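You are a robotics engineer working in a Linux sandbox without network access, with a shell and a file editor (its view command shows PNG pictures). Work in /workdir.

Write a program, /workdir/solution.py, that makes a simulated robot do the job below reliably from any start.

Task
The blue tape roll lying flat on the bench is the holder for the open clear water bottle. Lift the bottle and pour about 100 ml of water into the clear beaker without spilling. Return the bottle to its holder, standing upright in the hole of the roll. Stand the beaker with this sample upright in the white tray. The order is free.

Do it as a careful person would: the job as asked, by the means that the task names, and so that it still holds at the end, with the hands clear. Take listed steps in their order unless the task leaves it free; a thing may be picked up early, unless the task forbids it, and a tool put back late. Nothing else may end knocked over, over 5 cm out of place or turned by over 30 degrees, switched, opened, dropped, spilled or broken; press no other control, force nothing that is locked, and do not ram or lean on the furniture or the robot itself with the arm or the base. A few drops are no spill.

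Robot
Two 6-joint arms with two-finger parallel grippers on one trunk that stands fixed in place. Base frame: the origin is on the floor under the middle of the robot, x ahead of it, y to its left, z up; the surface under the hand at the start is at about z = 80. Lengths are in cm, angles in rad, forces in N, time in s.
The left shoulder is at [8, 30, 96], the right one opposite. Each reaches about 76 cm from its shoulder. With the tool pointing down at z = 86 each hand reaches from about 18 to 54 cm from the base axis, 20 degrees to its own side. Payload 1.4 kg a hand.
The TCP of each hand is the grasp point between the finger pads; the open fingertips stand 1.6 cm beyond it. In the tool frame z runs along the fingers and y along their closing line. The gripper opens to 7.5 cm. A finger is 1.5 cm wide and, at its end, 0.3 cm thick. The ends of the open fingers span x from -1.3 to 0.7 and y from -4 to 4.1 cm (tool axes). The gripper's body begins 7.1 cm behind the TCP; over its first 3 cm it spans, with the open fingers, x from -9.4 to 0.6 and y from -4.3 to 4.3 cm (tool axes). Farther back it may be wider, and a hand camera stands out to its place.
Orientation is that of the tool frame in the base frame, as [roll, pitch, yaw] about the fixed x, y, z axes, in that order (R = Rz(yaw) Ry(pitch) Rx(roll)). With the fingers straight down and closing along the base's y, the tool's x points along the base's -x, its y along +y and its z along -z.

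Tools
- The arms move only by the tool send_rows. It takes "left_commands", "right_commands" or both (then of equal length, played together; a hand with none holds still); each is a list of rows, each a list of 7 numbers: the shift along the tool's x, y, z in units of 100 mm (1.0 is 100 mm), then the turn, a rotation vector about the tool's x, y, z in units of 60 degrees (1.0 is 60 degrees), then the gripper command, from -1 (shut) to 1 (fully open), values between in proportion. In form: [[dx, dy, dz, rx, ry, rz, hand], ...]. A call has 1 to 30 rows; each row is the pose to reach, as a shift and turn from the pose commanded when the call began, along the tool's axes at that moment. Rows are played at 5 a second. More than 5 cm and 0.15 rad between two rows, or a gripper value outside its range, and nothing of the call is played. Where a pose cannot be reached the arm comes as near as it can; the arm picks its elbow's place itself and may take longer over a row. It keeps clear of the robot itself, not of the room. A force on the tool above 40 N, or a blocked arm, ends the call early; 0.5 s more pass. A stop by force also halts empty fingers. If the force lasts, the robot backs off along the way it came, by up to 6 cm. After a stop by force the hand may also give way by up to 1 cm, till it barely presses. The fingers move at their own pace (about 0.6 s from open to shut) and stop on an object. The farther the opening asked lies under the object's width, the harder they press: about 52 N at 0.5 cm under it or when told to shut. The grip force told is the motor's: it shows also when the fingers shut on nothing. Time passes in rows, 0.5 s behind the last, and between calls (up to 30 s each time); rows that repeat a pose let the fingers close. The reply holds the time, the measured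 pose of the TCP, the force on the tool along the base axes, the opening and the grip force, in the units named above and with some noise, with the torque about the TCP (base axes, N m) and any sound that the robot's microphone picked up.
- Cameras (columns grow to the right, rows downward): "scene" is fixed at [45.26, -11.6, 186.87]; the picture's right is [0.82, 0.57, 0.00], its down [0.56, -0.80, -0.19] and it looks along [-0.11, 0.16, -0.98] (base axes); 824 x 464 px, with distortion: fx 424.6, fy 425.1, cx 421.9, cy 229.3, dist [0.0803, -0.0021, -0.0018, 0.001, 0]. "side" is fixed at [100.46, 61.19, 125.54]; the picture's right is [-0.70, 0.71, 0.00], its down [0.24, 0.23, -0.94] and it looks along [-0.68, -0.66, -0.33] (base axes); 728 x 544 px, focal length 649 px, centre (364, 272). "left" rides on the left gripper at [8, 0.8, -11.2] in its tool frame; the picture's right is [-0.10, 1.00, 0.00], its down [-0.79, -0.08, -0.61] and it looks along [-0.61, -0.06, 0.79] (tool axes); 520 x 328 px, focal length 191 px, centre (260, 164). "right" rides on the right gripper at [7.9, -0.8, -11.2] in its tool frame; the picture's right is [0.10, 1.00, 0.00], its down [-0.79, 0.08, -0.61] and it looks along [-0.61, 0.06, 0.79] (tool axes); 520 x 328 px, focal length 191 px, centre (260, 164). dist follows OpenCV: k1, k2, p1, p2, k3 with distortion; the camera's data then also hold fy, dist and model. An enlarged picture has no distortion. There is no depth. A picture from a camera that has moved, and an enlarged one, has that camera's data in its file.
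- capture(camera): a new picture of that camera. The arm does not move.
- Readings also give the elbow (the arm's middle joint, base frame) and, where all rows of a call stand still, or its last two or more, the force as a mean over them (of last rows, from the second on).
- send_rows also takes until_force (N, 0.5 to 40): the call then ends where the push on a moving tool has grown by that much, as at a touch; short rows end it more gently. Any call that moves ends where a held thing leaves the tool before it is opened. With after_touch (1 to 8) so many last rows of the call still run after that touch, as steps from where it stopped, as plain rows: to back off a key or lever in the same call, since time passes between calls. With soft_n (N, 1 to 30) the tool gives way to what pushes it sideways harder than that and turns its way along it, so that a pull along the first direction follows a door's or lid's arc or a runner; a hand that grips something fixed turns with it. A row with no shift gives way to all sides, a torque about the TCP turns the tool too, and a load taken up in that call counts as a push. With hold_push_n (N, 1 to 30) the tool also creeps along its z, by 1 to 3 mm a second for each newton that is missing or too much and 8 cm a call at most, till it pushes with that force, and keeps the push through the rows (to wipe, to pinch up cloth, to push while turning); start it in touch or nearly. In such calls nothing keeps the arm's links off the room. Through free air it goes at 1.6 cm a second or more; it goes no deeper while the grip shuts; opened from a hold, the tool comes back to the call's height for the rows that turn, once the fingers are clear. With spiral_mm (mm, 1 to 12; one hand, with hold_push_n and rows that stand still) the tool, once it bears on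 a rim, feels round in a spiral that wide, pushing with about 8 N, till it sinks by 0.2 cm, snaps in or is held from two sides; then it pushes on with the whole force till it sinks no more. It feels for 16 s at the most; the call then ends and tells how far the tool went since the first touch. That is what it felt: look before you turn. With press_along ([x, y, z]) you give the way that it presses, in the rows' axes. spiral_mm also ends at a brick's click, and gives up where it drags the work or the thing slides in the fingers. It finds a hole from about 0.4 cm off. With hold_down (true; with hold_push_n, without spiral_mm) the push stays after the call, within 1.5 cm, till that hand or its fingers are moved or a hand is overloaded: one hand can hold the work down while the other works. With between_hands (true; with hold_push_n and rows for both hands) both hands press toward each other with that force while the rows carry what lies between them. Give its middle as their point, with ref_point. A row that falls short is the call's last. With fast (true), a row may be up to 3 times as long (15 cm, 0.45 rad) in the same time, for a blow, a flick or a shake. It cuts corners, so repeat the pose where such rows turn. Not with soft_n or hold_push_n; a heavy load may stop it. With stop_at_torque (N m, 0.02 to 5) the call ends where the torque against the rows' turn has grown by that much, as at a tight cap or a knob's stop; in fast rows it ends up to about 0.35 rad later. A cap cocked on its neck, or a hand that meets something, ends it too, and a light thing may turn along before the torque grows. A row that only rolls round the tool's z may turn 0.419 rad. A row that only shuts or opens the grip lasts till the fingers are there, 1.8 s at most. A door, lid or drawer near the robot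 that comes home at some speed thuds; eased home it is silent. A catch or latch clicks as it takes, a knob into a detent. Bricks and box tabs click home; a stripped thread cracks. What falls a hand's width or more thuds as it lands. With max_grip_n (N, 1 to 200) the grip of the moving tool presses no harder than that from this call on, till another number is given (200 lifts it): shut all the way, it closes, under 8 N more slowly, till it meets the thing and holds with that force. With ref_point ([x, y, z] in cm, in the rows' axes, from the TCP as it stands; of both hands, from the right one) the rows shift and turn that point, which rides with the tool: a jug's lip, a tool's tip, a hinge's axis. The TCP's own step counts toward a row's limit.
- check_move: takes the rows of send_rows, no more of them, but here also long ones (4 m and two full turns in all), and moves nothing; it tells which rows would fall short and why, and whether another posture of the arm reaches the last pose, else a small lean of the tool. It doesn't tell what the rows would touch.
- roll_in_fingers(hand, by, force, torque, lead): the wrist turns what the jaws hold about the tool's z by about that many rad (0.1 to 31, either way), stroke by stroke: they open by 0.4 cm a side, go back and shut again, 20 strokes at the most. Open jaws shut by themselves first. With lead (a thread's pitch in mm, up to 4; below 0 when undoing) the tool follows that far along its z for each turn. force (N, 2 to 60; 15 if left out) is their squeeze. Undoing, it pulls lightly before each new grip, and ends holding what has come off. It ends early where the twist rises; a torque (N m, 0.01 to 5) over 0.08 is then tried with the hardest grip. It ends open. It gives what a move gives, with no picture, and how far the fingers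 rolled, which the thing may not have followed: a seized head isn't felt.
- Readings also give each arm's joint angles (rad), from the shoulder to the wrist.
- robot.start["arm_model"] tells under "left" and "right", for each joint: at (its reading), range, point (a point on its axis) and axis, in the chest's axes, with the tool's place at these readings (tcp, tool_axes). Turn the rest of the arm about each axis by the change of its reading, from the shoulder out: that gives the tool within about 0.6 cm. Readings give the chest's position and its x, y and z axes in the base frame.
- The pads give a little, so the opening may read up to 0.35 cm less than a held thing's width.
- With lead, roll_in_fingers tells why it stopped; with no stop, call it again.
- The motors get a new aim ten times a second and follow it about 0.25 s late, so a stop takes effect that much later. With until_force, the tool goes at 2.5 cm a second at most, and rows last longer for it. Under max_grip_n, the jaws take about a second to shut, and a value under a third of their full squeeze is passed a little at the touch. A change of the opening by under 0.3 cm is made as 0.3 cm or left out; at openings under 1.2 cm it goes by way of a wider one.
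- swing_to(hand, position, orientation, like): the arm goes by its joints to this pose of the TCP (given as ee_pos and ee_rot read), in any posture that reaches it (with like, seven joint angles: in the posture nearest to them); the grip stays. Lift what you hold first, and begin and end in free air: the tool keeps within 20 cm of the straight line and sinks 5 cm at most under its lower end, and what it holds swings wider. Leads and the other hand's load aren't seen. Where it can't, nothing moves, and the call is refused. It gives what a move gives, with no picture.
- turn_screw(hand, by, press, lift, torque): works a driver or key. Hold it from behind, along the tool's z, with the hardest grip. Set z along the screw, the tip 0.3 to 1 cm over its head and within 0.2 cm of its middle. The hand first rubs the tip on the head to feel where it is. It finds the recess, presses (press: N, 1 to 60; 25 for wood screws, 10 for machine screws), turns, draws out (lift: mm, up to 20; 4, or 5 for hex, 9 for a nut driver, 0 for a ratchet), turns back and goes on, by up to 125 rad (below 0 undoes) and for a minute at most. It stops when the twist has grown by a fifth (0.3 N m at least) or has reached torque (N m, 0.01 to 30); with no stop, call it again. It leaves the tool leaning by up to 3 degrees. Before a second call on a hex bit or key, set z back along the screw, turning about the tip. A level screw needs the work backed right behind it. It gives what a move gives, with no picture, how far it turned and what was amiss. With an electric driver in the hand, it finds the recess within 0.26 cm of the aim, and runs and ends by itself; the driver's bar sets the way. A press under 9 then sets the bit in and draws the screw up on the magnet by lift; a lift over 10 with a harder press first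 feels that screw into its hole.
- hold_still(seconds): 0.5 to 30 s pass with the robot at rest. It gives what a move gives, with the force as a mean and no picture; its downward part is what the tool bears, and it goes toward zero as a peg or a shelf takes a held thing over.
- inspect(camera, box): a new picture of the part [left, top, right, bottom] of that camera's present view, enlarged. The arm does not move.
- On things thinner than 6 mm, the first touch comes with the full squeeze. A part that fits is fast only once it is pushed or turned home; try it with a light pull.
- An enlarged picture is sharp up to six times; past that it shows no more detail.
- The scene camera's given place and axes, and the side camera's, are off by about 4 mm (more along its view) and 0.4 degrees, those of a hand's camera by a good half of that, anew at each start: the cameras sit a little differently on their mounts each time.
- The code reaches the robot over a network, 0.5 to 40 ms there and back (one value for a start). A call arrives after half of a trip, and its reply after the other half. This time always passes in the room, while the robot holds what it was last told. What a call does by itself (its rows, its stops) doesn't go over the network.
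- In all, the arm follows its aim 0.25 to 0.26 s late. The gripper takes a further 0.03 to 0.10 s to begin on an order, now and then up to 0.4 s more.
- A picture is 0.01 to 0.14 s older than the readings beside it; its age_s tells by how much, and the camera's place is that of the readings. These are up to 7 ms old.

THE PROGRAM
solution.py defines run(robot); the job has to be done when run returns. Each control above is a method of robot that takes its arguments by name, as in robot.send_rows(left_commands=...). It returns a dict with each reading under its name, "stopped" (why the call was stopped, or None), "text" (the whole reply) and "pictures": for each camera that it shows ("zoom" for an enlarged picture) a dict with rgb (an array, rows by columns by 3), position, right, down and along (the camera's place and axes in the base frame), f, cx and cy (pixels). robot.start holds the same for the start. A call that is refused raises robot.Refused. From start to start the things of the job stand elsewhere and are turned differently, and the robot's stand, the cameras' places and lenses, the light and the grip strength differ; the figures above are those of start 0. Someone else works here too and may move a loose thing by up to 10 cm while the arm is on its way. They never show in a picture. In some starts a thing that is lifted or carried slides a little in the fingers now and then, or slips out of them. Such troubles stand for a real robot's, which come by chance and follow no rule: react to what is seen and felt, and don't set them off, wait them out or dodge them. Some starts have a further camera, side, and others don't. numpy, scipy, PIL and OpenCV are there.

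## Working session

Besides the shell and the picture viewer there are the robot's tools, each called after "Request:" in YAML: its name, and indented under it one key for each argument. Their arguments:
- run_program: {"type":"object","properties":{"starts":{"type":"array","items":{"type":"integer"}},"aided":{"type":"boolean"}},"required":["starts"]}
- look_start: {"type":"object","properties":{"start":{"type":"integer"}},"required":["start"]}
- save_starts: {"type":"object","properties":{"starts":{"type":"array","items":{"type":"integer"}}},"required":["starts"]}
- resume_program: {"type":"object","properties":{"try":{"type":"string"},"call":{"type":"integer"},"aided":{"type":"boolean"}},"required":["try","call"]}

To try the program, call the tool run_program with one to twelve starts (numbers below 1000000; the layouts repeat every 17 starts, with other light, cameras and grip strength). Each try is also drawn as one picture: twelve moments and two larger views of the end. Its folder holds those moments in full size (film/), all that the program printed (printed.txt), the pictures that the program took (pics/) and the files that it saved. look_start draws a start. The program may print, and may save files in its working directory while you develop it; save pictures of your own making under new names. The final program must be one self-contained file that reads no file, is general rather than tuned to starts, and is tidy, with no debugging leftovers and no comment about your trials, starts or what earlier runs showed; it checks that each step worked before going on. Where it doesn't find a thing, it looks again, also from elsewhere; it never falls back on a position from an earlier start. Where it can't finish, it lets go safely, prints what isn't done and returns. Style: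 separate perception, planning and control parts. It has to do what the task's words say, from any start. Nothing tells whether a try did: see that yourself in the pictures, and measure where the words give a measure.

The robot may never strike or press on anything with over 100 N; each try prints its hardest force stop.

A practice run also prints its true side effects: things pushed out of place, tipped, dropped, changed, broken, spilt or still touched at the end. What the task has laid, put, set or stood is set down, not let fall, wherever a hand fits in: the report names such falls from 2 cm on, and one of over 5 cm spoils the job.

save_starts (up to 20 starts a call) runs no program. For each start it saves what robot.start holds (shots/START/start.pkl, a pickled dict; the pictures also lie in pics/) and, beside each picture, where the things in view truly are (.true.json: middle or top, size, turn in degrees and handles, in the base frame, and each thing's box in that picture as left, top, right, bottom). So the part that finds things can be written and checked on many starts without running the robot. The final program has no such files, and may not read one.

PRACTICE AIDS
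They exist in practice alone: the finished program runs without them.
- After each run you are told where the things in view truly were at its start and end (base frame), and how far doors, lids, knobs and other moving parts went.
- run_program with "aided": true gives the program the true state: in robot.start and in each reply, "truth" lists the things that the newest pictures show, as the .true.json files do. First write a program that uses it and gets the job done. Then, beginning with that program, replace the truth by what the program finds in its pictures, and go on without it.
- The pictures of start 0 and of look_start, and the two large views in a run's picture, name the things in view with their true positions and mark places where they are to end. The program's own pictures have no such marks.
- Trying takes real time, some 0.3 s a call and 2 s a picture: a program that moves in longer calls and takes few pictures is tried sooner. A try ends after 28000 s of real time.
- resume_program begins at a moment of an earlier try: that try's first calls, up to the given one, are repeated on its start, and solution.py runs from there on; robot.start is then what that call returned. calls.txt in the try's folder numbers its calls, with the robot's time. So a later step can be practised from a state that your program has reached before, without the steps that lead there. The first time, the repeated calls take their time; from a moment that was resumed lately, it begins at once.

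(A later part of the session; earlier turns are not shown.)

```bash
cd /workdir && cat src/c_things.py
```

```text
# ======================================================================================================
# Perception: the things of the job
# ======================================================================================================

def circle(pose, radius, height, angles):
    """Points and tangents of a circle round the z axis of a pose."""
    flat = np.column_stack([np.cos(angles), np.sin(angles), 0 * angles])
    return apply(pose, radius * flat + height * UP), np.cross(UP, flat) @ pose[:3, :3].T


def full_circle(count):
    return np.linspace(0, 2 * np.pi, count, endpoint=False)


def cylinder_parts(view, pose, radius, low, high, count):
    """The near arc of the foot, the far arc of the top and the two sides, as seen from above the foot."""
    eye = apply(inverse(pose), view.eye)
    facing, half = bearing(eye), np.arccos(min(0.99, radius / max(np.hypot(*eye[:2]), 1e-6)))
    spread = np.linspace(-0.95, 0.95, count)
    parts = [circle(pose, radius, low, facing + half * spread),
             circle(pose, radius, high, facing + np.pi + (np.pi - half) * spread)]
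    heights = low + (high - low) * np.linspace(0.1, 0.9, max(4, int(3 * (high - low))))
    for side in (1, -1):
        points = apply(pose, radius * heading(facing + side * half) + heights[:, None] * UP)
        parts.append((points, np.tile(side * pose[:3, 2], (len(points), 1))))
    return parts


def shoulder_sides(view, pose):
    """The two sides of the bottle's conical shoulder."""
    eye = apply(inverse(pose), view.eye)
    heights = BOTTLE_SHOULDER + np.linspace(0.2, 1.9, 10)
    radii = BOTTLE_RADIUS - SHOULDER_SLOPE * (heights - BOTTLE_SHOULDER)
    half = np.arccos(np.clip((radii[0] + SHOULDER_SLOPE * (heights[0] - eye[2])) / np.hypot(*eye[:2]), -1, 1))
    lines = [apply(pose, np.outer(radii, heading(bearing(eye) + side * half)) + np.outer(heights, UP))[::side] for side in (1, -1)]
    return joined((line, np.gradient(line, axis=0)) for line in lines)


def joined(parts):
    return tuple(np.concatenate(part) for part in zip(*parts))


def roll_outlines(view, pose):
    core = circle(pose, ROLL_CORE_RADIUS, ROLL_HEIGHT, full_circle(48))
    outside = joined(cylinder_parts(view, pose, ROLL_RADIUS, 0, ROLL_HEIGHT, 32))
    return [Outline(view, *core, "blue", "low inside", 0.08), Outline(view, *outside, "blue", "high inside", 0.06)]


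def collar_outlines(view, pose):
    collar = circle(pose, COLLAR_RADIUS, COLLAR_HEIGHT, full_circle(32))
    return [Outline(view, *collar, "blue", "high line", 0.025, 0.12)]


def standing_bottle_outlines(view, pose):
    sides = joined(cylinder_parts(view, pose, BOTTLE_RADIUS, ROLL_HEIGHT + 0.5, BOTTLE_SHOULDER, 2)[2:])
    return collar_outlines(view, pose) + [Outline(view, *sides, "light", "step", 0.05)]


def held_bottle_outlines(view, pose):
    heel = [part[2:-2] for part in cylinder_parts(view, pose, HEEL_RADIUS, HEEL_HEIGHT, 7.0, 32)[0]]
    sides = joined(cylinder_parts(view, pose, BOTTLE_RADIUS, 0, BOTTLE_SHOULDER, 2)[2:])
    return [Outline(view, *part, "light", "step", 0.05) for part in (heel, sides, shoulder_sides(view, pose))]


def rim_outlines(view, pose):
    return [Outline(view, *circle(pose, RIM_RADIUS, RIM_HEIGHT, full_circle(64)), "light", "low line", 0.06, 0.09)]


def beaker_outlines(view, pose):
    foot, _, *sides = cylinder_parts(view, pose, BEAKER_RADIUS, 0, BEAKER_HEIGHT, 32)
    return rim_outlines(view, pose) + [Outline(view, *part, "light", "low inside", 0.025, 0.07)
                                       for part in (joined(sides), foot)]


def held_beaker_outlines(view, pose):
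    foot, _, *sides = cylinder_parts(view, pose, BEAKER_RADIUS, 0, 7.0, 32)
    return [Outline(view, *foot, "light", "low inside", 0.04, 0.07), Outline(view, *joined(sides), "light", "step", 0.05)]


def tray_outlines(view, pose):
    corners = np.array([[1, -1], [1, 1], [-1, 1], [-1, -1], [1, -1]]) * TRAY_HALF
    corners = apply(pose, np.column_stack([corners, [TRAY_HEIGHT] * 5]))
    shares = np.linspace(0.1, 0.9, 14)[:, None]
    edges = [(a + shares * (b - a), np.tile(unit(b - a), (len(shares), 1))) for a, b in zip(corners, corners[1:])]
    return [Outline(view, *joined(edges), "white", "high line", 0.05, 0.2)]


def finger_outlines(view):
    """The edges of the open fingers near their ends, for a view placed in the tool's frame."""
    inner = np.array([[0.24, 3.75, 1.5], [-0.12, 3.76, 1.5], [-0.4, 3.77, 1.5], [-0.68, 3.79, 1.5]])
    outer = np.array([[0.6, 4.16, 0.92], [0.6, 4.26, 0.37], [0.6, 4.4, -0.39], [0.6, 4.6, -1.31]])
    edge = np.vstack([inner[::-1], [[0.54, 3.98, 1.6]], outer])
    outlines = []
    for side in (1, -1):
        points = (edge * [1, side, 1])[::side]
        outlines.append(Outline(view, points, np.gradient(points, axis=0), "light", "low inside", 0.15))
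    return outlines


def camera_mount(view):
    """The pose of a hand's camera in the tool's frame, corrected by where the open fingers show in its picture."""
    fit = fit_outlines(lambda shift: finger_outlines(view.placed(shifted(view.pose, shift))), np.zeros(3),
                       0.2 ** 2 * np.eye(3), 0.6)
    return shifted(view.pose, fit.values) if min(fit.seen) > 0.5 else view.pose


@dataclass(eq=False)
class Thing:
    """Something that stands on the bench. The first of its outlines is flat and shows from above."""
    name: str
    outlines: object        # (view, pose) -> list of Outline, as it shows from afar,
    near_outlines: object   # to a hand that reaches for it,
    held_outlines: object   # and to the hand that holds it
    radius: float
    height: float
    turns: tuple = (0.0,)   # the headings to try
    pose: np.ndarray = None

    @property
    def foot(self):
        return self.pose[:3, 3]

    def hull(self, pose, margin, top=np.inf):
        """Points that enclose it, or its part below a height."""
        return np.vstack([circle(pose, self.radius + margin, height, full_circle(12))[0]
                          for height in (-margin / 2, min(top, self.height) + margin / 2)])

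    def guesses(self, view, count=4, cell=0.2):
        """The poses on the bench at which its flat outline matches a picture best."""
        model = self.outlines(view, make_pose(spot((0, 0))))[0]
        pad = int(self.radius / cell) + 2
        xs, ys = (np.arange(low - pad * cell, high + pad * cell, cell) for low, high in WORK_AREA)
        grid = np.stack(np.meshgrid(xs, ys, model.points[0, 2], indexing="ij"), -1)[:, :, 0]
        answers = model.answers(view.sample(model.map, view.project(grid)), model.blur / cell)
        rows, columns = len(xs) - 2 * pad, len(ys) - 2 * pad
        scores = np.zeros((len(self.turns), rows, columns), np.float32)
        for score, spin in zip(scores, turn(np.outer(self.turns, UP))):
            for point, normal in zip(model.points @ spin.T, np.cross(model.tangents, UP) @ spin.T):
                i, j = pad + np.rint(point[:2] / cell).astype(int)
                score += answers[way_index(normal), i:i + rows, j:j + columns]
        return [make_pose(spot((xs[i + pad], ys[j + pad])), turn(self.turns[np.argmax(scores[:, i, j])] * UP))
                for i, j in peaks(scores.max(0), count, 10)]

    def close_look(self, camera, pose):
        """A rough pose made exact by an enlarged picture, and the share of its outlines that shows there."""
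        def moved(values):
            return make_pose(pose[:3, 3] + [*values[:2], 0], turn(values[2] * UP) @ pose[:3, :3])

        view = camera.look(self.hull(pose, 2.5))
        spread = np.diag([1.0, 1.0, 0.1 if len(self.turns) > 1 else 1e-4]) ** 2
        fit = fit_outlines(lambda values: self.outlines(view, moved(values)), np.zeros(3), spread, 0.9)
        return moved(fit.values), np.mean(fit.seen)

    def search(self, camera, view, others):
        """Its pose, wherever it is in a picture of this camera but not on top of the others, or None."""
        for guess in self.guesses(view):
            if all(other.pose is None or distance(guess[:3, 3], other.foot) > other.radius for other in others):
                pose, seen = self.close_look(camera, guess)
                if seen > 0.6:
                    return pose
        return None


def seat_in_hand(view, hand, held, outlines):
    """The pose in the hand of a thing that may have slid down and swung about the closing line, or None."""
    def slid(values):
        return make_pose(held[:3, :3] @ values[:3], turn(values[3:])) @ held

    def placed(values):
        return outlines(view, hand @ slid(values))

    def score(fit):
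        shares = [seen if view.shows(outline.points).mean() > 0.3 else 0.4 for outline, seen in zip(placed(fit.values), fit.seen)]
        return np.average(shares, weights=(2, 1, 2)[:len(shares)]) - 0.01 * abs(fit.values[2])

    spread = np.diag([0.15, 0.08, 1.0, 0.012, 0.04, 0.012]) ** 2
    fit = max((fit_outlines(placed, np.zeros(6), spread, 0.6, [0, 0, -down, 0, 0, 0]) for down in np.arange(0, 4, 0.75)), key=score)
    return slid(fit.values) if score(fit) > 0.45 else None


def beaker_seen(view, beaker):
    """The share of the beaker's outlines that shows where it is thought to be."""
    fit = fit_outlines(lambda shift: beaker_outlines(view, shifted(beaker, shift)), np.zeros(3), 0.1 ** 2 * np.eye(3), 0.3)
    return np.mean(fit.seen)


def spout_bearing(view, beaker):
    """Which way the spout points: there the rim's line leaves its circle."""
    angles = full_circle(120)
    offsets, answer = Outline(view, *circle(beaker, RIM_RADIUS, RIM_HEIGHT, angles), "light", "low line", 0.06, 0.09).response(0.6)
    answer = np.clip(answer, 0, 0.5)
    gain = sum(np.roll(answer[:, np.argmin(abs(offsets - bulge))] - answer[:, np.argmin(abs(offsets))], step)
               for step, bulge in zip(range(-3, 4), (0.15, 0.25, 0.34, 0.38, 0.34, 0.25, 0.15)))
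    return angles[np.argmax(gain)] + bearing(beaker[:3, 0])


def collar_offset(view, bottle):
    """How far the bottle's neck is from where it is thought to be, or None."""
    fit = fit_widely(lambda shift: collar_outlines(view, shifted(bottle, shift)), np.zeros(3), 0.6 ** 2 * np.eye(3), 2.5)
    return fit.values if fit.seen[0] > 0.4 else None


def water_seen(view, beaker, least, most):
    """The volume in the beaker, if it shows between these bounds, else None.

    The water's surface is darker and less red than what lies round it. Its edge is sought on the near and the far
    wall at once, and may slosh up on the one as it goes down on the other.
    """
    heights = np.arange(-0.5, 7.0, 0.025)

    def edge(wall, way):
        angles = bearing(view.eye - beaker[:3, 3]) + wall + np.linspace(-1.15, 1.15, 60)
        pixels = view.project(circle(beaker, BEAKER_BORE, 0, angles)[0] + heights[:, None, None] * UP)
        rises = [2.5 * blur * way * ndimage.gaussian_filter(view.sample(name, pixels), (blur, 0.7), order=(1, 0)) / contrast
                 for name, blur, contrast in (("light", 4, 0.08), ("red", 6, 0.04))]
        return np.clip(np.nan_to_num(rises), -0.3, 1).mean((0, 2))

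    near, far = edge(0.0, -1), edge(np.pi, 1)
    score = np.max([(0.6 * np.roll(near, slosh) + 0.4 * np.minimum(np.roll(far, -slosh), np.roll(near, slosh) + 0.15))
                    * (1 - 0.0015 * slosh ** 2) for slosh in range(-10, 11)], 0)
    volumes = heights * BEAKER_ML_A_CM
    score[(volumes < max(least, 9)) | (volumes > most)] = 0
    return volumes[np.argmax(score)] if score.max() > 0.3 else None
```

```bash
cd /workdir && cat src/d_arm.py src/e_plan.py
```

```text
# ======================================================================================================
# Control: one soft arm
# ======================================================================================================

class Arm:
    """Moves a hand to true poses: makes up for sag under load, joint friction and the error of the readings."""

    GIVE = np.array([1 / 58, 1 / 58, 1 / 58, 1 / 10, 1 / 10, 1 / 10]) / 100    # rad per N cm
    FRICTION = np.array([3.5, 6.0, 5.5, 5.5, 5.0, 4.5]) / 1000                  # rad of command
    JITTER = 0.003                                                              # rad, of where a joint stops
    ERROR = np.r_[0.008, 0.01, 0.012, 0.05, 0.045, 0.06, 0.7, 0.7, 0.4]         # joints (rad), then base (cm)

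    def __init__(self, robot, name):
        self.robot, self.name = robot, name
        start = robot.start
        chest = make_pose(start["chest position"], np.array(start["chest axes"]).T)
        self.chain = Chain(start["arm_model"][name], chest)
        self.side = np.sign(self.chain.points[0, 1])                            # 1 for left, -1 for right
        self.wrist = apply(inverse(self.chain.tool), self.chain.points[-1])     # in the tool's frame
        self.read(start)
        self.aim = self.chain.pose(self.joints)     # the pose that the robot was last told
        self.command = self.wanted = self.joints    # the joint angles of that pose, and those that it is to lead to
        self.way = np.zeros(6)                      # which way each joint last went
        self.trim = np.zeros(7)                     # each joint's standing offset, then the load's weight
        self.trim_spread = np.diag([0.004 ** 2] * 6 + [0.0])
        self.load_point = np.zeros(3)               # the load's centre, in the tool's frame
        self.grip = 1.0
        self.error = np.zeros(9)
        self.error_spread = np.diag(self.ERROR ** 2)
        self.calibrated_at = self.joints
        self.held = None                            # the pose of what it holds, in the tool's frame
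        self.camera = Camera(robot, name)
        self.told_mount = inverse(self.aim) @ self.camera.lens.pose
        self.mount = camera_mount(self.camera.lens.placed(self.told_mount))

    def read(self, reply):
        name = self.name
        axes = Rotation.from_euler("xyz", reply[name + "_ee_rot"]).as_matrix()
        rough = np.array(reply[name + "_joint angles"])[self.chain.moving]
        self.joints, _ = self.chain.solve(make_pose(reply[name + "_ee_pos"], axes), rough)
        self.opening = reply[name + "_opening"]
        self.squeeze = reply[name + "_finger_force"]

    def pose(self, error=None, joints=None):
        """Where the hand truly is."""
        error = self.error if error is None else error
        return shifted(self.chain.pose((self.joints if joints is None else joints) + error[:6]), error[6:])

    def heading_to(self, point):
        return bearing(point - self.chain.points[0])

    def joints_for(self, pose, near):
        """The readings at which the hand truly has this pose, and by how much they miss it."""
        joints, miss = self.chain.solve(shifted(pose, -self.error[6:]), near + self.error[:6])
        return joints - self.error[:6], miss

    @property
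    def weight(self):
        return self.trim[6]

    def set_load(self, weight, doubt=0.0):
        self.trim[6] = weight
        self.trim_spread[6, :] = self.trim_spread[:, 6] = 0
        self.trim_spread[6, 6] = doubt ** 2

    def sag(self, joints):
        """How far each joint gives for each newton of load."""
        pose, points, axes = self.chain.layout(joints)
        return self.GIVE * (np.cross(axes, apply(pose, self.load_point) - points) @ -UP)

    def play(self, path, weights=None, hold=0, **options):
        """Go through joint angles, one set a row, bearing the given weights on the way."""
        aims = []
        for i, joints in enumerate(path):
            step = joints - self.wanted
            self.way = np.where(abs(step) > 0.0012, np.sign(step), self.way)
            self.wanted = np.where(abs(step) > 0.0012, joints, self.wanted)
            weight = self.weight if weights is None else weights[i]
            self.command = joints - self.trim[:6] - weight * self.sag(joints) + self.FRICTION * self.way
            self.command = np.clip(self.command, self.chain.low + 0.01, self.chain.high - 0.01)
            aims.append(self.chain.pose(self.command))
        self.send(aims + aims[-1:] * hold, **options)

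    def send(self, aims, **options):
        aims = [between(a, b, share) for a, b in zip([self.aim] + aims, aims)
                for share in np.linspace(0, 1, 2 + int(separation(a, b) / 3.5))[1:]]
        for first in range(0, len(aims), 30):
            rows = []
            for aim in aims[first:first + 30]:
                change = inverse(self.aim) @ aim
                rows.append([*(change[:3, 3] / 10).tolist(), *(turn_vector(change[:3, :3]) / deg(60)).tolist(), self.grip])
            reply = self.robot.send_rows(**{self.name + "_commands": rows}, **options)
            self.aim = aim
            self.read(reply)
            lost = self.held is not None and not self.holds()
            if lost:
                self.forget_load()
            if reply["stopped"] or any("out of reach" in key for key in reply):
                self.start_afresh()
                raise Trouble(f"the {self.name} arm was stopped: {reply['stopped'] or 'out of reach'}")
            if lost:
                raise Trouble(f"the {self.name} hand has lost its hold")

    def start_afresh(self):
        """A move that ends early leaves the arm told to be where it is."""
        self.command = self.wanted = self.joints
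        self.way, self.aim = np.zeros(6), self.chain.pose(self.joints)
        self.trim_spread[:6, :6] += 0.01 ** 2 * np.eye(6)

    def holds(self):
        return self.grip < 0 and 6.1 < self.opening < 7.4

    def forget_load(self):
        self.held = None
        self.set_load(0.0)

    def learn(self):
        """At rest in free air: update the joints' offsets and the load's weight from where they stopped."""
        slope = np.column_stack([np.eye(6), self.sag(self.joints)])
        surprise = self.joints - (self.command - self.FRICTION * self.way) - slope @ self.trim
        spread = self.trim_spread + np.diag([0.0015 ** 2] * 6 + [0.0])
        gain = spread @ slope.T @ np.linalg.inv(slope @ spread @ slope.T + self.JITTER ** 2 * np.eye(6))
        self.trim = np.clip(self.trim + gain @ surprise, [-0.06] * 6 + [0.0], [0.06] * 6 + [6.0])
        self.trim_spread = spread - gain @ slope @ spread

    def route(self, poses, pace):
        """Joint angles along straight lines through the poses, starting and ending gently."""
        poses = [self.pose(joints=self.wanted), *poses]
        marks = np.cumsum([0] + [1e-6 + separation(a, b) for a, b in zip(poses, poses[1:])])
        count = int(np.ceil(1.57 * marks[-1] / (0.2 * pace)))
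        path, joints = [], self.wanted
        for mark in marks[-1] * (1 - np.cos(np.linspace(0, np.pi, count + 1)[1:])) / 2:
            leg = min(np.searchsorted(marks, mark) - 1, len(poses) - 2)
            share = (mark - marks[leg]) / (marks[leg + 1] - marks[leg])
            joints, miss = self.joints_for(between(poses[leg], poses[leg + 1], share), joints)
            if miss > 1.0:
                raise Trouble(f"the {self.name} hand cannot reach a place on its way")
            path.append(joints)
        return path

    def move(self, *poses, pace=14.0, within=None, hold=0):
        """Go through the poses in free air, at most at this pace (cm/s); then correct till within so many cm."""
        path = self.route(poses, pace)
        self.play(path, hold=hold)
        self.learn()
        for _ in range(6 if within else 0):
            if distance(self.pose()[:3, 3], poses[-1][:3, 3]) < within:
                break
            self.wanted = self.joints
            self.play(path[-1:])
            self.learn()
        self.wanted = path[-1]

    def shift_load(self, pose, weight, pace=5.0):
        """Go to a pose while taking up a load, or while handing it over to what it stands on."""
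        path = self.route([pose], pace)
        path += path[-1:] * max(0, 6 - len(path))
        self.play(path, weights=np.linspace(self.weight, weight, len(path)))
        self.set_load(weight)

    def touch_down(self, goal):
        """Lower the load toward a pose till it is borne. Returns how far above the pose that is."""
        def height():
            return self.pose()[2, 3] - goal[2, 3]

        touch = 0.0
        for level in np.arange(0.8, max(height() - 0.4, 1.0), 0.8)[::-1]:
            self.play(self.route([shifted(goal, level * UP)], pace=3))
            if height() > level + 0.65:
                touch = height()
                break
        for level in np.arange(touch - 0.3, -2.0, -0.7):
            self.shift_load(shifted(goal, level * UP), 0.0)
            if height() > level - 0.1:
                break
        return height()

    def set_grip(self, grip, force):
        self.grip = float(grip)
        self.send([self.aim] * 7, max_grip_n=force)

    def release(self):
        self.forget_load()
        self.set_grip(1, 30)
        self.learn()
        self.wanted = self.joints

    def look(self, points=None):
        """A picture from the hand's camera, enlarged round the given points."""
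        view = self.camera.look(points, self.pose() @ self.mount)
        self.joints, _ = self.chain.solve(view.pose @ inverse(self.told_mount), self.joints)
        return view.placed(self.pose() @ self.mount)

    def doubt_place(self, by):
        """Allow for the next thing that the hand sights lying so many cm from where it was found."""
        self.error_spread = self.error_spread + np.diag([0.0] * 6 + [by ** 2, by ** 2, 0.0])

    def calibrate(self, thing, *others):
        """Learn the error of the readings from things at known places; False if the first of them is not there."""
        drift = 0.12 + 0.2 * min(1.0, abs(self.joints - self.calibrated_at).max())
        spread = self.error_spread + np.diag((drift * self.ERROR) ** 2)
        slope = np.column_stack([(apply(inverse(self.pose(self.error + 1e-4 * e)), thing.foot)
                                  - apply(inverse(self.pose()), thing.foot)) / 1e-4 for e in np.eye(9)])
        reach = float(np.clip(3 * np.sqrt(np.linalg.eigvalsh(slope @ spread @ slope.T)[-1]), 0.6, 9.0))
        view = self.look(thing.hull(thing.pose, reach))

        def outlines(error):
            seen_from = view.placed(self.pose(error) @ self.mount)
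            return [outline for t in (thing, *others) for outline in t.near_outlines(seen_from, t.pose)]

        fit = fit_widely(outlines, self.error, spread, reach, len(thing.outlines(view, thing.pose)))
        if np.mean(fit.seen[:len(thing.near_outlines(view, thing.pose))]) < 0.3:
            return False
        self.error, self.error_spread, self.calibrated_at = fit.values, fit.spread, self.joints
        return True

    def review_hold(self, thing):
        """See how the thing now sits in the fingers."""
        view = self.look(thing.hull(shifted(self.pose() @ self.held, -1.5 * UP), 1.5))
        held = seat_in_hand(view, self.pose(), self.held, thing.held_outlines)
        self.held = self.held if held is None else held


# ======================================================================================================
# Planning: poses for the hands
# ======================================================================================================

BOTTLE_GRASP = (6.3, deg(27))       # height of the fingers on it, and their dip
BEAKER_GRASP = (6.5, deg(36))
POUR_DIP = deg(38)
HAND_CORNERS = np.array([[x, side * y, z] for side in (1, -1) for x, y, z in (
    (0, 4.1, 1.6), (0.6, 5.2, -2.5), (0.6, 6.4, -6.5), (-4.5, 6.4, -6.5), (-9, 6.4, -6.5), (0.6, 2, -9),
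    (4.5, 1.5, -12), (9, 1.5, -11.2))])


def clearance(points, things):
    """The least gap between some points and the things on the bench."""
    gaps = [np.maximum(np.linalg.norm(points[:, :2] - thing.foot[:2], axis=1) - thing.radius,
                       points[:, 2] - thing.foot[2] - thing.height).min() for thing in things if thing.pose is not None]
    return min(gaps, default=np.inf)


def best_yaw(arm, target, poses_at, avoid=(), cost=lambda yaw: 0.0, offsets=range(-50, 51, 5)):
    """The heading for the hand, as near as may be to that of the arm, whose poses are in reach and clear of things."""
    def total(offset):
        yaw, penalty, joints = arm.heading_to(target) + deg(offset), abs(offset), arm.wanted
        for pose in poses_at(yaw):
            joints, miss = arm.joints_for(pose, joints)
            penalty += 1000 * miss + 600 * max(0.0, 0.15 - arm.chain.room(joints))
            penalty += 30 * max(0.0, 1.5 - clearance(apply(pose, HAND_CORNERS), avoid))
        return penalty + cost(yaw)

    return arm.heading_to(target) + deg(min(offsets, key=total))


def grasp_pose(thing, grasp, yaw, back=0.0, up=0.0, more_dip=0.0):
    height, dip = grasp
    return make_pose(thing.foot + (height + up) * UP - back * heading(yaw), attitude(yaw, dip + more_dip))


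def side_yaw(arm, pose_at, avoid, cost=lambda yaw: 0.0):
    """The heading with which the hand can come level up to pose_at(yaw), and leave it again."""
    def way_in(yaw):
        return [shifted(pose_at(yaw), up * UP - back * heading(yaw)) for back, up in ((8, 2), (5.5, 0), (2.5, 0), (0, 0), (0, 7))]

    return best_yaw(arm, pose_at(0.0)[:3, 3], way_in, avoid, cost)


def spout_cost(spout):
    """Against headings that put the beaker's spout on the closing line, where it would fill the open fingers."""
    return lambda yaw: 8 * max(0.0, 35 - np.degrees(np.arcsin(abs(np.cos(yaw - spout)))))


def carrying_pose(held, foot, yaw):
    """The hand's pose that has a held thing upright with its foot at a point."""
    return make_pose(foot, turn(yaw * UP)) @ inverse(held)


def leaving_poses(arm, swing):
    """The way for an empty hand out from between things, up, and aside, with the arm swung outward by so much."""
    here = arm.pose()
    back = -here[:3, 2] * [1, 1, 0]
    rest = make_pose(spot(arm.chain.points[0] + 22.4 * heading(arm.side * swing), 21), attitude(arm.side * swing, deg(60)))
    if here[2, 3] > BENCH_Z + 19:
        return [rest]
    out = here[:3, 3] + 9 * back + 3 * UP
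    above = make_pose(spot(out, 20), attitude(arm.heading_to(out), np.clip(np.arcsin(-here[2, 2]), deg(45), deg(75))))
    return [shifted(here, 4 * back + 0.7 * UP), make_pose(out, here[:3, :3]), above, rest]


def raised_pose(arm, height):
    """The hand's pose that has its load upright, at a height over where it is now."""
    load = arm.pose() @ arm.held
    return carrying_pose(arm.held, spot(load[:3, 3], height), bearing(load[:3, 0]))


def carrying_aside_poses(arm, swing):
    """The way for a loaded hand up and aside."""
    aside = spot(arm.chain.points[0] + 34 * heading(arm.side * swing), 11.5)
    return [raised_pose(arm, 11.5), carrying_pose(arm.held, aside, arm.side * swing)]


def beside(arm, roll, yaw, beaker):
    """A place for the held bottle from which the hand's camera sees the whole roll."""
    places = [roll.foot - 3 * heading(yaw) + side * 9 * heading(yaw + np.pi / 2) for side in (-arm.side, arm.side)]
    return max(places, key=lambda place: min(clearance(place[None], [beaker]), 9.0))


def free_place(thing, others):
    """The place nearest to where a held thing stood that is clear of the others."""
    places = [thing.foot] + [thing.foot + away * heading(angle) for away in (6, 12) for angle in deg([90, -90, 180])]
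    return max(places, key=lambda place: min(clearance(place[None], others), thing.radius + 1))


def watching_pose(arm, target, yaw, height, away, dip):
    """The hand's pose that has its camera at a height over the bench and so far from a thing."""
    axes = attitude(yaw, dip)
    return make_pose(spot(target, height) - away * heading(yaw) - axes @ arm.mount[:3, 3], axes)


def beaker_watching_poses(arm, beaker, tray):
    """A pose high enough to find the beaker from, then one from which its walls show against the bench."""
    far = np.clip((distance(beaker.foot[:2], arm.chain.points[0, :2]) - 48) / 18, 0, 1)

    def poses(yaw):
        return [watching_pose(arm, beaker.foot, yaw, 30 - 6 * far, 18 + 8 * far, deg(75 - 23 * far)),
                watching_pose(arm, beaker.foot, yaw, 18, 24, deg(55))]

    def hidden(yaw):
        return 10 * max(0.0, -clearance(beaker.foot - np.linspace(3.5, 7, 4)[:, None] * heading(yaw), [tray]))

    return poses(best_yaw(arm, beaker.foot, poses, cost=hidden, offsets=range(-40, 16, 5)))


def pouring_pose(arm, held, beaker, tilt, swing):
    """The hand's pose that tips the bottle by so much, its lip coming down over the beaker's near half as it tips.

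    The wrist rolls it toward the other arm's side; swing turns the hand away from the arm's own heading.
    """
    share = min(1.0, tilt / deg(62))
    dip = BOTTLE_GRASP[1] + share * (POUR_DIP - BOTTLE_GRASP[1])
    rolls = arm.side * np.linspace(0, 2.4, 60)
    tilts = np.arccos(np.clip([(attitude(0, dip, roll) @ held[:3, 2])[2] for roll in rolls], -1, 1))
    roll = np.interp(tilt, np.maximum.accumulate(tilts), rolls)
    over_rim = BEAKER_HEIGHT + 2.2 + 4.0 * np.cos(tilt)
    over_bench = 5.2 + BOTTLE_HEIGHT * np.cos(tilt) + (BOTTLE_RADIUS - MOUTH_RADIUS) * np.sin(tilt)
    yaw = arm.heading_to(beaker) + swing
    for _ in range(3):
        lip = spot(beaker, max(over_rim, over_bench)) + (1.2 + 9 * (1 - share)) * heading(yaw + arm.side * deg(90))
        axes = attitude(yaw, dip, roll)
        along = axes @ held[:3, 2]
        mouth = lip + MOUTH_RADIUS * unit(UP - along * along[2])
        pose = make_pose(mouth - axes @ apply(held, BOTTLE_HEIGHT * UP), axes)
        yaw = arm.heading_to(apply(pose, arm.wrist)) + swing
    return pose


def pouring_swing(arm, beaker):
    """How far to turn the hand from the arm's heading so that it can tip the bottle all the way."""
    radial = arm.heading_to(beaker)

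    def poses(yaw):
        return [pouring_pose(arm, arm.held, beaker, deg(tilt), yaw - radial) for tilt in (50, 94)]

    return best_yaw(arm, beaker, poses, offsets=range(-30, 31, 5)) - radial
```

```bash
cd /workdir && cat src/f_job.py
```

```text
# ======================================================================================================
# Control: the job
# ======================================================================================================

ATTEMPTS = 4
DRY_TILT, FULL_TILT = 56, 98    # degrees: nothing runs out of the bottle yet; it is all but empty
ML_A_DEGREE = 15.0              # what runs out of it as it is tipped further
RUNS_ON = 0.3                   # the share of the last rise that is still to come
WATER_WEIGHT = 0.0098           # N a ml


class Job:
    """The right hand pours while the left one's camera watches the level; then the left hand moves the beaker."""

    def __init__(self, robot):
        self.robot = robot
        self.scene = Camera(robot, "scene")
        self.pourer, self.helper = Arm(robot, "right"), Arm(robot, "left")
        self.roll = Thing("tape roll", roll_outlines, roll_outlines, None, ROLL_RADIUS, ROLL_HEIGHT)
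        self.bottle = Thing("bottle", collar_outlines, standing_bottle_outlines, held_bottle_outlines,
                            BOTTLE_RADIUS, BOTTLE_HEIGHT)
        self.beaker = Thing("beaker", rim_outlines, beaker_outlines, held_beaker_outlines,
                            BEAKER_RADIUS + 0.5, BEAKER_HEIGHT)
        self.tray = Thing("tray", tray_outlines, tray_outlines, None, 9.0, TRAY_HEIGHT, tuple(deg(range(0, 180, 5))))
        self.loads = {self.pourer: self.bottle, self.helper: self.beaker}
        self.volume = 0.0               # in the beaker
        self.sampled = False
        self.tilt = DRY_TILT            # degrees: how far the bottle has been tipped
        self.neck_offset = np.zeros(3)  # from where the pouring hand has the neck to where the watching one sees it
        self.beaker_shows = None        # the share of its outlines, before the water runs

    # ---- where things are ----

    def standing_things(self):
        held = [thing for arm, thing in self.loads.items() if arm.held is not None]
        return [thing for thing in (self.roll, self.bottle, self.beaker, self.tray) if thing not in held]

    def search(self, thing, camera, view):
        return thing.search(camera, view, [self.roll] if thing is self.beaker else [])

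    def survey(self, from_hands):
        """Find all that is not in a hand."""
        view = self.scene.look()
        for thing in self.standing_things():
            thing.pose = self.search(thing, self.scene, view)
        for thing in self.standing_things():
            if thing.pose is None and from_hands:
                thing.pose = self.search_from_hands(thing)

    def search_from_hands(self, thing):
        for arm in (arm for arm in self.loads if arm.held is None):
            for across in (25, 0):
                middle = spot((50, arm.side * across))
                arm.move(watching_pose(arm, middle, arm.heading_to(middle), 34, 16, deg(75)))
                for known in self.standing_things():
                    if known.pose is not None and distance(known.foot, middle) < 22:
                        arm.calibrate(known)
                pose = self.search(thing, arm, arm.look())
                if pose is not None:
                    self.stand_by(arm)
                    return pose
            self.stand_by(arm)
        return None

    def need(self, *things):
        for thing in things:
            if thing.pose is None:
                raise Trouble(f"the {thing.name} is not to be seen")

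    def in_place(self, thing):
        pose, seen = thing.close_look(self.scene, thing.pose)
        return seen > 0.45 and distance(pose[:3, 3], thing.foot) < 0.5

    def confirm(self, thing):
        """Make sure, as far as the camera above can see, that a thing has not been moved."""
        if not self.in_place(thing):
            pose = self.search(thing, self.scene, self.scene.look())
            if pose is not None and distance(pose[:3, 3], thing.foot) > 0.5:
                raise Trouble(f"the {thing.name} has been moved")

    def sight(self, arm, thing, *others):
        """Set the hand right by what its own camera sees of a thing."""
        if not arm.calibrate(thing, *others):
            raise Trouble(f"the {arm.name} hand does not see the {thing.name} where it stood")

    def line_up(self, arm, pose, *landmarks):
        """Go to a pose near a thing, and correct by sight till the hand is truly there; False if it is not seen."""
        for _ in range(4):
            arm.move(pose, pace=5, within=0.12)
            if not arm.calibrate(*landmarks):
                return False
            if distance(arm.pose()[:2, 3], pose[:2, 3]) < 0.17:
                break
        return True

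    def bottle_in_roll(self):
        if self.pourer.held is not None or self.bottle.pose is None or self.roll.pose is None:
            return False
        return distance(self.bottle.foot, self.roll.foot) < 0.9

    def beaker_in_tray(self):
        if self.helper.held is not None or self.beaker.pose is None or self.tray.pose is None:
            return False
        return bool(np.all(abs(apply(inverse(self.tray.pose), self.beaker.foot)[:2]) < TRAY_HALF - BEAKER_RADIUS - 0.5))

    def not_done(self):
        steps = (("the sample is not poured", self.sampled), ("the bottle is not in its roll", self.bottle_in_roll()),
                 ("the beaker is not in the tray", self.beaker_in_tray()))
        return [words for words, done in steps if not done]

    # ---- moves that both hands make ----

    def stand_by(self, arm, swing=0.45):
        """Take the arm out of the way of the things and of the camera above."""
        if arm.held is not None:
            arm.move(*carrying_aside_poses(arm, swing), pace=10)
            return
        if arm.grip < 1:
            arm.release()
        arm.move(*leaving_poses(arm, swing), pace=10)

    def take(self, arm, style, landmarks, weight, force, yaw_cost=lambda yaw: 0.0):
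        """Grasp the arm's thing from the side and lift it."""
        thing = self.loads[arm]
        avoid = [other for other in self.standing_things() if other not in landmarks]
        yaw = side_yaw(arm, lambda yaw: grasp_pose(thing, style, yaw), avoid, yaw_cost)
        above = grasp_pose(thing, style, yaw, 10, thing.height + 4 - style[0], deg(50) - style[1])
        for pose in (above, grasp_pose(thing, style, yaw, 8, 2), grasp_pose(thing, style, yaw, 5.5)):
            arm.move(pose, pace=10, within=0.3)
            self.confirm(thing)
            self.sight(arm, *landmarks)
        if not self.line_up(arm, grasp_pose(thing, style, yaw, 3.5), *landmarks):
            raise Trouble(f"the {thing.name} is not between the fingers")
        self.confirm(thing)
        arm.play(arm.route([grasp_pose(thing, style, yaw)], pace=4))
        arm.set_grip(-1, force)
        if not arm.holds():
            raise Trouble(f"the fingers missed the {thing.name}")
        here = arm.pose()
        arm.held = inverse(here) @ make_pose(thing.foot, turn(yaw * UP))
        arm.held[1, 3] -= apply(arm.held, style[0] * UP)[1]
        arm.load_point = apply(arm.held, 0.6 * style[0] * UP)
        arm.shift_load(shifted(here, 0.5 * UP), weight)
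        arm.set_load(weight, 0.5)
        self.lift(arm, landmarks[0], yaw)

    def lift(self, arm, place, yaw):
        """Raise a thing from its place, watching how it sits; one that slides is put back for a new grip."""
        thing, grasped = self.loads[arm], arm.held
        for height in (2.0, 4.0, 7.0):
            arm.play(arm.route([carrying_pose(grasped, place.foot + height * UP, yaw)], pace=3))
            arm.review_hold(thing)
            slide = distance(arm.held[:3, 3], grasped[:3, 3])
            if slide > 1.0 and (place is thing or height - slide < place.height - 0.3):
                self.set_down(arm, place.foot, yaw, lambda: True)
                raise Trouble(f"the {thing.name} slid in the fingers")
            arm.learn()

    def set_down(self, arm, foot, yaw, safe=lambda: False):
        """Lower the load till it is borne, and let go; if that comes too early, only where safe() says so."""
        goal, weight = carrying_pose(arm.held, foot, yaw), arm.weight
        height = arm.touch_down(goal)
        if height > 1.3 and not safe():
            arm.shift_load(shifted(goal, (height + 1) * UP), weight)
            raise Trouble(f"the {self.loads[arm].name} met something on its way down")
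        arm.release()

    # ---- pouring ----

    def watch_beaker(self):
        """Bring the left hand's camera to where it sees the beaker's walls."""
        arm, beaker = self.helper, self.beaker
        for station in beaker_watching_poses(arm, beaker, self.tray):
            arm.move(station, within=0.3)
            self.confirm(beaker)
            self.sight(arm, beaker)
        self.sight(arm, beaker)

    def watch_pour(self, least=0.0):
        """Note where the bottle's neck truly is, and the water in the beaker; False if its level is lost from sight."""
        bottle = self.pourer.pose() @ self.pourer.held
        neck = circle(bottle, 3.0, COLLAR_HEIGHT, full_circle(8))[0]
        view = self.helper.look(np.vstack([self.beaker.hull(self.beaker.pose, 0.5), neck]))
        offset = collar_offset(view, bottle)
        self.neck_offset = self.neck_offset if offset is None else offset
        seen, volume = beaker_seen(view, self.beaker.pose), water_seen(view, self.beaker.pose, least, 1.7 * SAMPLE_ML)
        self.beaker_shows = self.beaker_shows or seen
        if volume is None and seen < 0.65 * self.beaker_shows:
            raise Trouble("the beaker is no longer under the bottle")
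        if volume is None:
            return self.volume == 0
        self.pourer.set_load(self.pourer.weight - (volume - self.volume) * WATER_WEIGHT)
        self.volume = volume
        return True

    def pour(self):
        """Tip the bottle further in small steps till the level is right, and read it again once the water is calm."""
        arm, foot = self.pourer, self.beaker.foot
        swing = pouring_swing(arm, foot)
        self.neck_offset, self.beaker_shows = np.zeros(3), None

        def pose(tilt):
            return shifted(pouring_pose(arm, arm.held, foot, deg(tilt), swing), -self.neck_offset)

        arm.move(*map(pose, (8, 20, 32, 44, DRY_TILT)), pace=10, within=0.3)
        self.confirm(self.beaker)
        self.watch_pour()
        for _ in range(5):
            if self.volume > SAMPLE_ML - 8 or self.tilt >= FULL_TILT:
                break
            if self.tilt > DRY_TILT + 10:
                arm.move(pose(self.tilt - 10), pace=6)
                self.watch_pour()
                self.tilt -= 3
                arm.move(pose(self.tilt), pace=6)
            before = self.volume
            while self.volume < SAMPLE_ML - 5 and self.tilt < FULL_TILT:
                missing = SAMPLE_ML - self.volume - RUNS_ON * (self.volume - before)
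                early, before = self.tilt < DRY_TILT + 10, self.volume
                self.tilt += 6 if early else np.clip(0.8 * missing / ML_A_DEGREE, 0.0, 2.2)
                arm.move(pose(self.tilt), pace=6, hold=0 if early else 10)
                if not self.watch_pour(self.volume - 15):
                    break
            arm.move(*map(pose, (max(self.tilt - 10, DRY_TILT), DRY_TILT)), pace=12, hold=10)
            self.watch_pour()
        self.sampled = self.volume > 0.85 * SAMPLE_ML
        arm.move(*map(pose, (44, 32, 20, 8)), pace=10)

    # ---- putting away ----

    def take_bottle(self):
        if self.pourer.held is None:
            self.need(self.bottle)
            landmarks = [self.roll, self.bottle] if self.bottle_in_roll() else [self.bottle]
            self.take(self.pourer, BOTTLE_GRASP, landmarks, 2.7 - self.volume * WATER_WEIGHT, 40)

    def take_beaker(self):
        if self.helper.held is None:
            spout = spout_bearing(self.scene.look(self.beaker.hull(self.beaker.pose, 2.5)), self.beaker.pose)
            self.take(self.helper, BEAKER_GRASP, [self.beaker], 1.1 + self.volume * WATER_WEIGHT, 25, spout_cost(spout))

    def return_bottle(self):
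        arm, roll = self.pourer, self.roll
        yaw = side_yaw(arm, lambda yaw: carrying_pose(arm.held, roll.foot, yaw), [self.beaker])

        def over(place, height):
            return carrying_pose(arm.held, place + height * UP, yaw)

        arm.move(over(roll.foot, 7), pace=10, within=0.3)
        arm.review_hold(self.bottle)
        arm.move(over(roll.foot, 4), pace=5, within=0.2)
        arm.doubt_place(0.3)
        if not arm.calibrate(roll):
            arm.move(over(beside(arm, roll, yaw, self.beaker), 4), pace=6, within=0.2)
            self.sight(arm, roll)
            self.sight(arm, roll)
            arm.move(over(roll.foot, 4), pace=6)
        arm.review_hold(self.bottle)
        self.line_up(arm, over(roll.foot, 3.3), roll)
        self.set_down(arm, roll.foot, yaw)

    def stand_beaker(self):
        arm, tray = self.helper, self.tray
        floor = tray.foot + TRAY_FLOOR * UP
        yaw = side_yaw(arm, lambda yaw: carrying_pose(arm.held, floor, yaw), [self.bottle])
        arm.move(raised_pose(arm, 7.5), carrying_pose(arm.held, floor + 7 * UP, yaw), pace=10, within=0.3)
        arm.review_hold(self.beaker)
        arm.move(carrying_pose(arm.held, floor + 5 * UP, yaw), pace=5)
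        self.confirm(tray)
        self.sight(arm, tray)
        arm.move(carrying_pose(arm.held, floor + 4 * UP, yaw), pace=5, within=0.25)
        self.set_down(arm, floor, yaw, lambda: self.in_place(tray))

    # ---- the whole ----

    def work(self):
        """Do the steps that are left."""
        if not self.sampled:
            self.need(self.beaker, self.roll)
            self.watch_beaker()
            self.take_bottle()
            self.pour()
        if not self.bottle_in_roll():
            self.need(self.roll)
            self.take_bottle()
            self.return_bottle()
            self.stand_by(self.pourer)
        if self.sampled and not self.beaker_in_tray():
            self.need(self.beaker, self.tray)
            self.take_beaker()
            self.stand_beaker()

    def put_away(self, arm):
        """Stand what the hand still holds on a free part of the bench, and withdraw."""
        if arm.held is not None:
            place = free_place(self.loads[arm], self.standing_things())
            yaw = side_yaw(arm, lambda yaw: carrying_pose(arm.held, place, yaw), self.standing_things())
            arm.move(*(carrying_pose(arm.held, place + up * UP, yaw) for up in (11.5, 4)), pace=8)
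            self.set_down(arm, place, yaw)
        self.stand_by(arm)

    def tried(self, step, *arguments):
        try:
            step(*arguments)
        except (Trouble, self.robot.Refused) as trouble:
            print("Trouble:", trouble)

    def do(self):
        """Look at what is left to do and do it, till a look shows all done. Returns what is not."""
        for attempt in range(ATTEMPTS + 1):
            for arm in self.loads:
                self.tried(self.stand_by, arm, 0.9 if attempt % 3 == 2 else 0.45)
            self.tried(self.survey, attempt >= 2)
            if attempt == ATTEMPTS or not self.not_done():
                break
            self.tried(self.work)
        left = self.not_done()
        for arm in self.loads if left else ():
            self.tried(self.put_away, arm)
        return left


def run(robot):
    job = Job(robot)
    left = job.do()
    print(f"Not done: {'; '.join(left)}." if left else f"Done, with {job.volume:.0f} ml in the beaker.")
```

```bash
cd /workdir && cat harness.py && cat t15.py && cat t6.py && cat t16.py && cat brief.py && ls runs | tail -30
```

```text
# ---- development harness (never part of the final program) ----
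import pickle as _pk, sys as _sys
class _Rec:
    def __init__(s, r):
        s._r=r; s.start=r.start; s.Refused=r.Refused; s.log=[('start',{},s._strip(r.start))]; s.pos={}
    def _strip(s,rep):
        d={k:v for k,v in rep.items() if k!='pictures'}
        d['pictures']={c:{k:v for k,v in p.items() if k!='rgb'} for c,p in rep.get('pictures',{}).items()}
        return d
    def __getattr__(s,n):
        def call(**kw):
            rep=getattr(s._r,n)(**kw); s.log.append((n,kw,s._strip(rep)))
            if rep.get('stopped'): note('STOP',rep['stopped'])
            extra=[l for l in rep['text'].split('\n') if 'sound' in l or 'heard' in l or 'reach' in l]
            if extra: note('TEXT',extra)
            for t in rep.get('truth',[]):
                if 'centre' in t and t['name'] in _N.values():
                    old=s.pos.get(t['name']);s.pos[t['name']]=t['centre']
                    if old and n!='send_rows' and distance(old,t['centre'])>1.5 and t['foot_top_z'][0]<80.1: note('MOVED?',t['name'],old,t['centre'])
            return rep
        return call
_R=None;_J=None;_X=[]
_N={'tape roll':'masking tape','bottle':'rinse water bottle','beaker':'lab beaker','tray':'weighing tray'}
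def truth(name):
    for n,kw,rep in _R.log[::-1]:
        for t in rep.get('truth',[]):
            if t['name']==_N[name] and 'centre' in t: return t
def note(*a):
    with np.printoptions(precision=2,suppress=True,linewidth=200):
        print(f'[{len(_R.log)-1}]',*[round(float(v),2) if isinstance(v,(float,np.floating)) else v for v in a],file=open('trace.txt','a'))
def _vs(name,P):
    t=truth(name)
    if not t: return ''
    h={'bottle':8.4,'beaker':4.75}.get(name,0);d=apply(P,h*UP)-t['centre']
    return f"vs[{d[0]:+.2f} {d[1]:+.2f}"+(f" {d[2]:+.2f}] tilt {np.degrees(np.arccos(min(1,P[2,2]))):.1f}/{t['tilt']}" if h else ']')
_last=[None];_view=[None]
_fo=fit_outlines
def fit_outlines(*a,**k):
    _last[0]=_fo(*a,**k);return _last[0]
_fw=fit_widely
def fit_widely(*a,**k):
    _last[0]=_fw(*a,**k);_last.append(a[3]);return _last[0]
def _wrap(cls,name,after):
    if not hasattr(cls,name): return
    f=getattr(cls,name)
    def g(s,*a,**k):
        r=f(s,*a,**k);after(s,r,*a,**k);return r
    setattr(cls,name,g)
def _before(cls,name,fn):
    f=getattr(cls,name)
    def g(s,*a,**k):
        fn(s,*a,**k);return f(s,*a,**k)
    setattr(cls,name,g)
def _keep(tag,view,**k): _X.append(dict(tag=tag,call=len(_R.log)-1,pose=view.pose,**k))
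def _time(): return [l[2]['time'] for l in _R.log if 'time' in l[2]][-1]
_wrap(Arm,'look',lambda s,r,*a:_view.__setitem__(0,r))
_wrap(Thing,'close_look',lambda s,r,c,p:note(c.name,s.name,r[0][:2,3],r[1],_vs(s.name,r[0])))
def _cal(s,r,*things):
    view=_view[0]
    note('cal',s.name,things[0].name,r,np.array(_last[0].seen),'reach',_last[-1],np.degrees(s.error[:6]),s.pose()[:3,3]-s.pose(np.zeros(9))[:3,3],'d',(s.pose()@s.mount)[:3,3]-view.eye)
    _keep('cal',view,after=s.pose()@s.mount,things={t.name:t.pose for t in things},ok=r,hand=s.pose(),held=s.held)
_wrap(Arm,'calibrate',_cal)
_before(Arm,'review_hold',lambda s,t:setattr(s,'_held0',s.held))
def _rev(s,r,thing):
    d=inverse(s._held0)@s.held;note('hold',thing.name,'foot',d[:3,3],np.degrees(turn_vector(d[:3,:3])),'W',s.weight,'open',s.opening,_vs(thing.name,s.pose()@s.held))
    _keep('hold',_view[0],name=thing.name,thing=s.pose()@s.held,before=s.pose()@s._held0,hand=s.pose())
_wrap(Arm,'review_hold',_rev)
_ws=water_seen;_w=[None]
def water_seen(view,beaker,*a,**k):
    r=_ws(view,beaker,*a,**k);P=_J.pourer.pose()@_J.pourer.held if _J.pourer.held is not None else np.eye(4)
    _keep('water',view,beaker=beaker,bottle=P);_w[0]=r;return r
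_wrap(Job,'pour',lambda s,r:s.helper.look(s.beaker.hull(s.beaker.pose,0.3)))
_wrap(Job,'watch_pour',lambda s,r,*a:note('pour t',_time(),round(s.tilt,1),s.neck_offset,_w[0],s.volume,'W',s.pourer.weight,_vs('bottle',s.pourer.pose()@s.pourer.held)))
_sb=spout_bearing
def spout_bearing(v,p):
    r=_sb(v,p);t=truth('beaker');note('spout',np.degrees(r)%360,t and (t['yaw']+180)%360);return r
_sy=side_yaw
def side_yaw(arm,f,*a):
    r=_sy(arm,f,*a);note('yaw',arm.name,np.degrees(r),'off',np.degrees(r-arm.heading_to(f(0)[:3,3])));return r
def _rel(s):
    if s.held is not None: note('release',s.name,(s.pose()@s.held)[:3,3],'open',s.opening,'t',_time())
_before(Arm,'release',_rel)
_wrap(Arm,'touch_down',lambda s,r,g:note('touch',s.name,r,_vs(_J.loads[s].name,s.pose()@s.held)))
_wrap(Arm,'set_grip',lambda s,r,g,f:note('grip',s.name,g,s.opening,s.squeeze))
_before(Job,'work',lambda s:note('WORK',s.not_done(),'t',_time()))
_ti=Trouble.__init__
Trouble.__init__=lambda s,*a:(note('TROUBLE',*a),_ti(s,*a))[1]
_wrap(Job,'__init__',lambda s,r,robot:globals().__setitem__('_J',s))
_run=run
def run(robot):
    global _R
    _R=_Rec(robot)
    try: _run(_R)
    finally: _pk.dump(_R.log,open('log.pkl','wb'));_pk.dump(_X,open('views.pkl','wb'))
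from dev import *
import sys,time
from mont import mont
g=src('a_geometry.py','b_vision.py','c_things.py');globals().update(g)
fo=g['fit_outlines'];F=[]
def f2(*a,**k):
    F.append(fo(*a,**k));return F[-1]
g['fit_outlines']=f2
for run in sys.argv[2:]:
    X,L,m=views(run)
    for x in X:
        if x['tag']=='hold' and x['name']==sys.argv[1]:
            v=vw(g,x);held=inverse(x['hand'])@x['before'];ol={'bottle':held_bottle_outlines,'beaker':held_beaker_outlines}[x['name']]
            out=[];T=x['truth'].get({'bottle':'rinse water bottle','beaker':'lab beaker'}[x['name']],{})
            for up in (0,2.9):
                F.clear();h0=held@make_pose(up*UP);t=time.time();h=seat_in_hand(v,x['hand'],h0,ol)
                if h is None: out.append('None');continue
                d=inverse(held)@h;P=x['hand']@h;out.append(f"{d[:3,3]} {np.degrees(turn_vector(d[:3,:3]))[1]:+.1f}")
                if up==0:
                    b=min(F,key=lambda f:abs(f.values[2]-(inverse(held)@h@make_pose(inverse(held)[:3,3]))[2,3]+inverse(held)[2,3]))
                    sc=f"{np.array(b.seen)} tilt {np.degrees(np.arccos(P[2,2])):.1f}/{T.get('tilt')} dz {apply(P,{'bottle':8.4,'beaker':4.75}[x['name']]*UP)[2]-T.get('centre',[0,0,0])[2]:+.2f}"
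            print(run[5:],x['call'],' | '.join(out),'||',sc)
from dev import *
import sys
from mont import mont
g=src('a_geometry.py','b_vision.py','c_things.py');globals().update(g)
OL={'tape roll':roll_outlines,'bottle':standing_bottle_outlines,'beaker':beaker_outlines,'tray':tray_outlines}
ims=[]
for a in sys.argv[3:]:
    run,cs=a.split(':');X,L,m=views(glob.glob('runs/'+run+'*')[0])
    for x in X:
        if str(x['call']) in cs.split(','):
            if x['tag']=='cal':
                v=vw(g,x);im=draw(v,[o for n,p in x['things'].items() for o in OL[n](v,p)],2,(0,200,0))
                v=vw(g,x,'after');im=draw(v,[o for n,p in x['things'].items() for o in OL[n](v,p)],2,im=im)
            elif x['tag']=='hold':
                v=vw(g,x);im=draw(v,{'bottle':held_bottle_outlines,'beaker':held_beaker_outlines}[x['name']](v,x['thing']),2)
            else:
                v=vw(g,x);im=draw(v,beaker_outlines(v,x['beaker']),2)
            ims.append(im)
mont(ims,int(sys.argv[1]),'v/a.png',int(sys.argv[2]))
import pickle,sys
L=pickle.load(open(f'/workdir/runs/{sys.argv[1]}/log.pkl','rb'));h=sys.argv[2];nm={'right':'rinse water bottle','left':'lab beaker'}[h]
for j in range(int(sys.argv[3]),int(sys.argv[4])+1):
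    n,kw,r=L[j];T={t['name']:t for t in r.get('truth',[]) if 'centre' in t};t=T.get(nm,{})
    print(j,n[:4],len(kw.get(h+'_commands',[])),r.get('time'),r.get(h+'_ee_pos'),r.get(h+'_contact_force'),'open',r.get(h+'_opening'),r.get(h+'_finger_force'),'|',t.get('centre'),t.get('tilt'),T.get('masking tape',{}).get('centre') if h=='right' else '',[k for k in r if 'sound' in k or 'heard' in k], r.get('stopped') or '')
import re,sys,glob,os
for r in sorted(glob.glob(f'/workdir/runs/{sys.argv[1]}_start*'),key=lambda r:int(r.split('start')[1])):
    if not os.path.exists(r+'/trace.txt'): continue
    print('==',os.path.basename(r),open(r+'/printed.txt').read().strip().split('\n')[-1])
    for l in open(r+'/trace.txt'):
        l=re.sub(' +',' ',l.strip());show=any(k in l for k in ('MOVED','TROUBLE','TEXT','False'))
        m=re.search(r'hold \w+ foot \[([^\]]*)\] \[([^\]]*)\]',l)
        if m:
            f=[float(v) for v in m[1].split()];a=[float(v) for v in m[2].split()]
            t=re.search(r'([-+.\d]+)\] tilt ([\d.]+)/(\d+)',l)
            show=max(map(abs,f))>0.5 or max(map(abs,a))>2.5 or (t and (abs(float(t[1]))>0.6 or abs(float(t[2])-float(t[3]))>3.5)) or not any(f)
        m=re.search(r'touch \w+ ([-\d.]+)',l)
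        if m:
            t=re.search(r'tilt ([\d.]+)/(\d+)',l);show=abs(float(m[1]))>0.5 or (t and float(t[2])>2)
        m=re.search(r'grip \w+ -1 ([\d.]+)',l)
        if m: show=not 6.4<float(m[1])<7.15
        if show: print('  ',l[:135])
011_start2
011_start8
012_start1
012_start2
013_start1
013_start2
014_start1
014_start12
014_start3
014_start8
015_start0
015_start10
015_start11
015_start13
015_start14
015_start15
015_start16
015_start4
015_start5
015_start6
015_start7
015_start9
016_start0
016_start1
016_start15
016_start17
016_start2
016_start4
016_start5
016_start7
```

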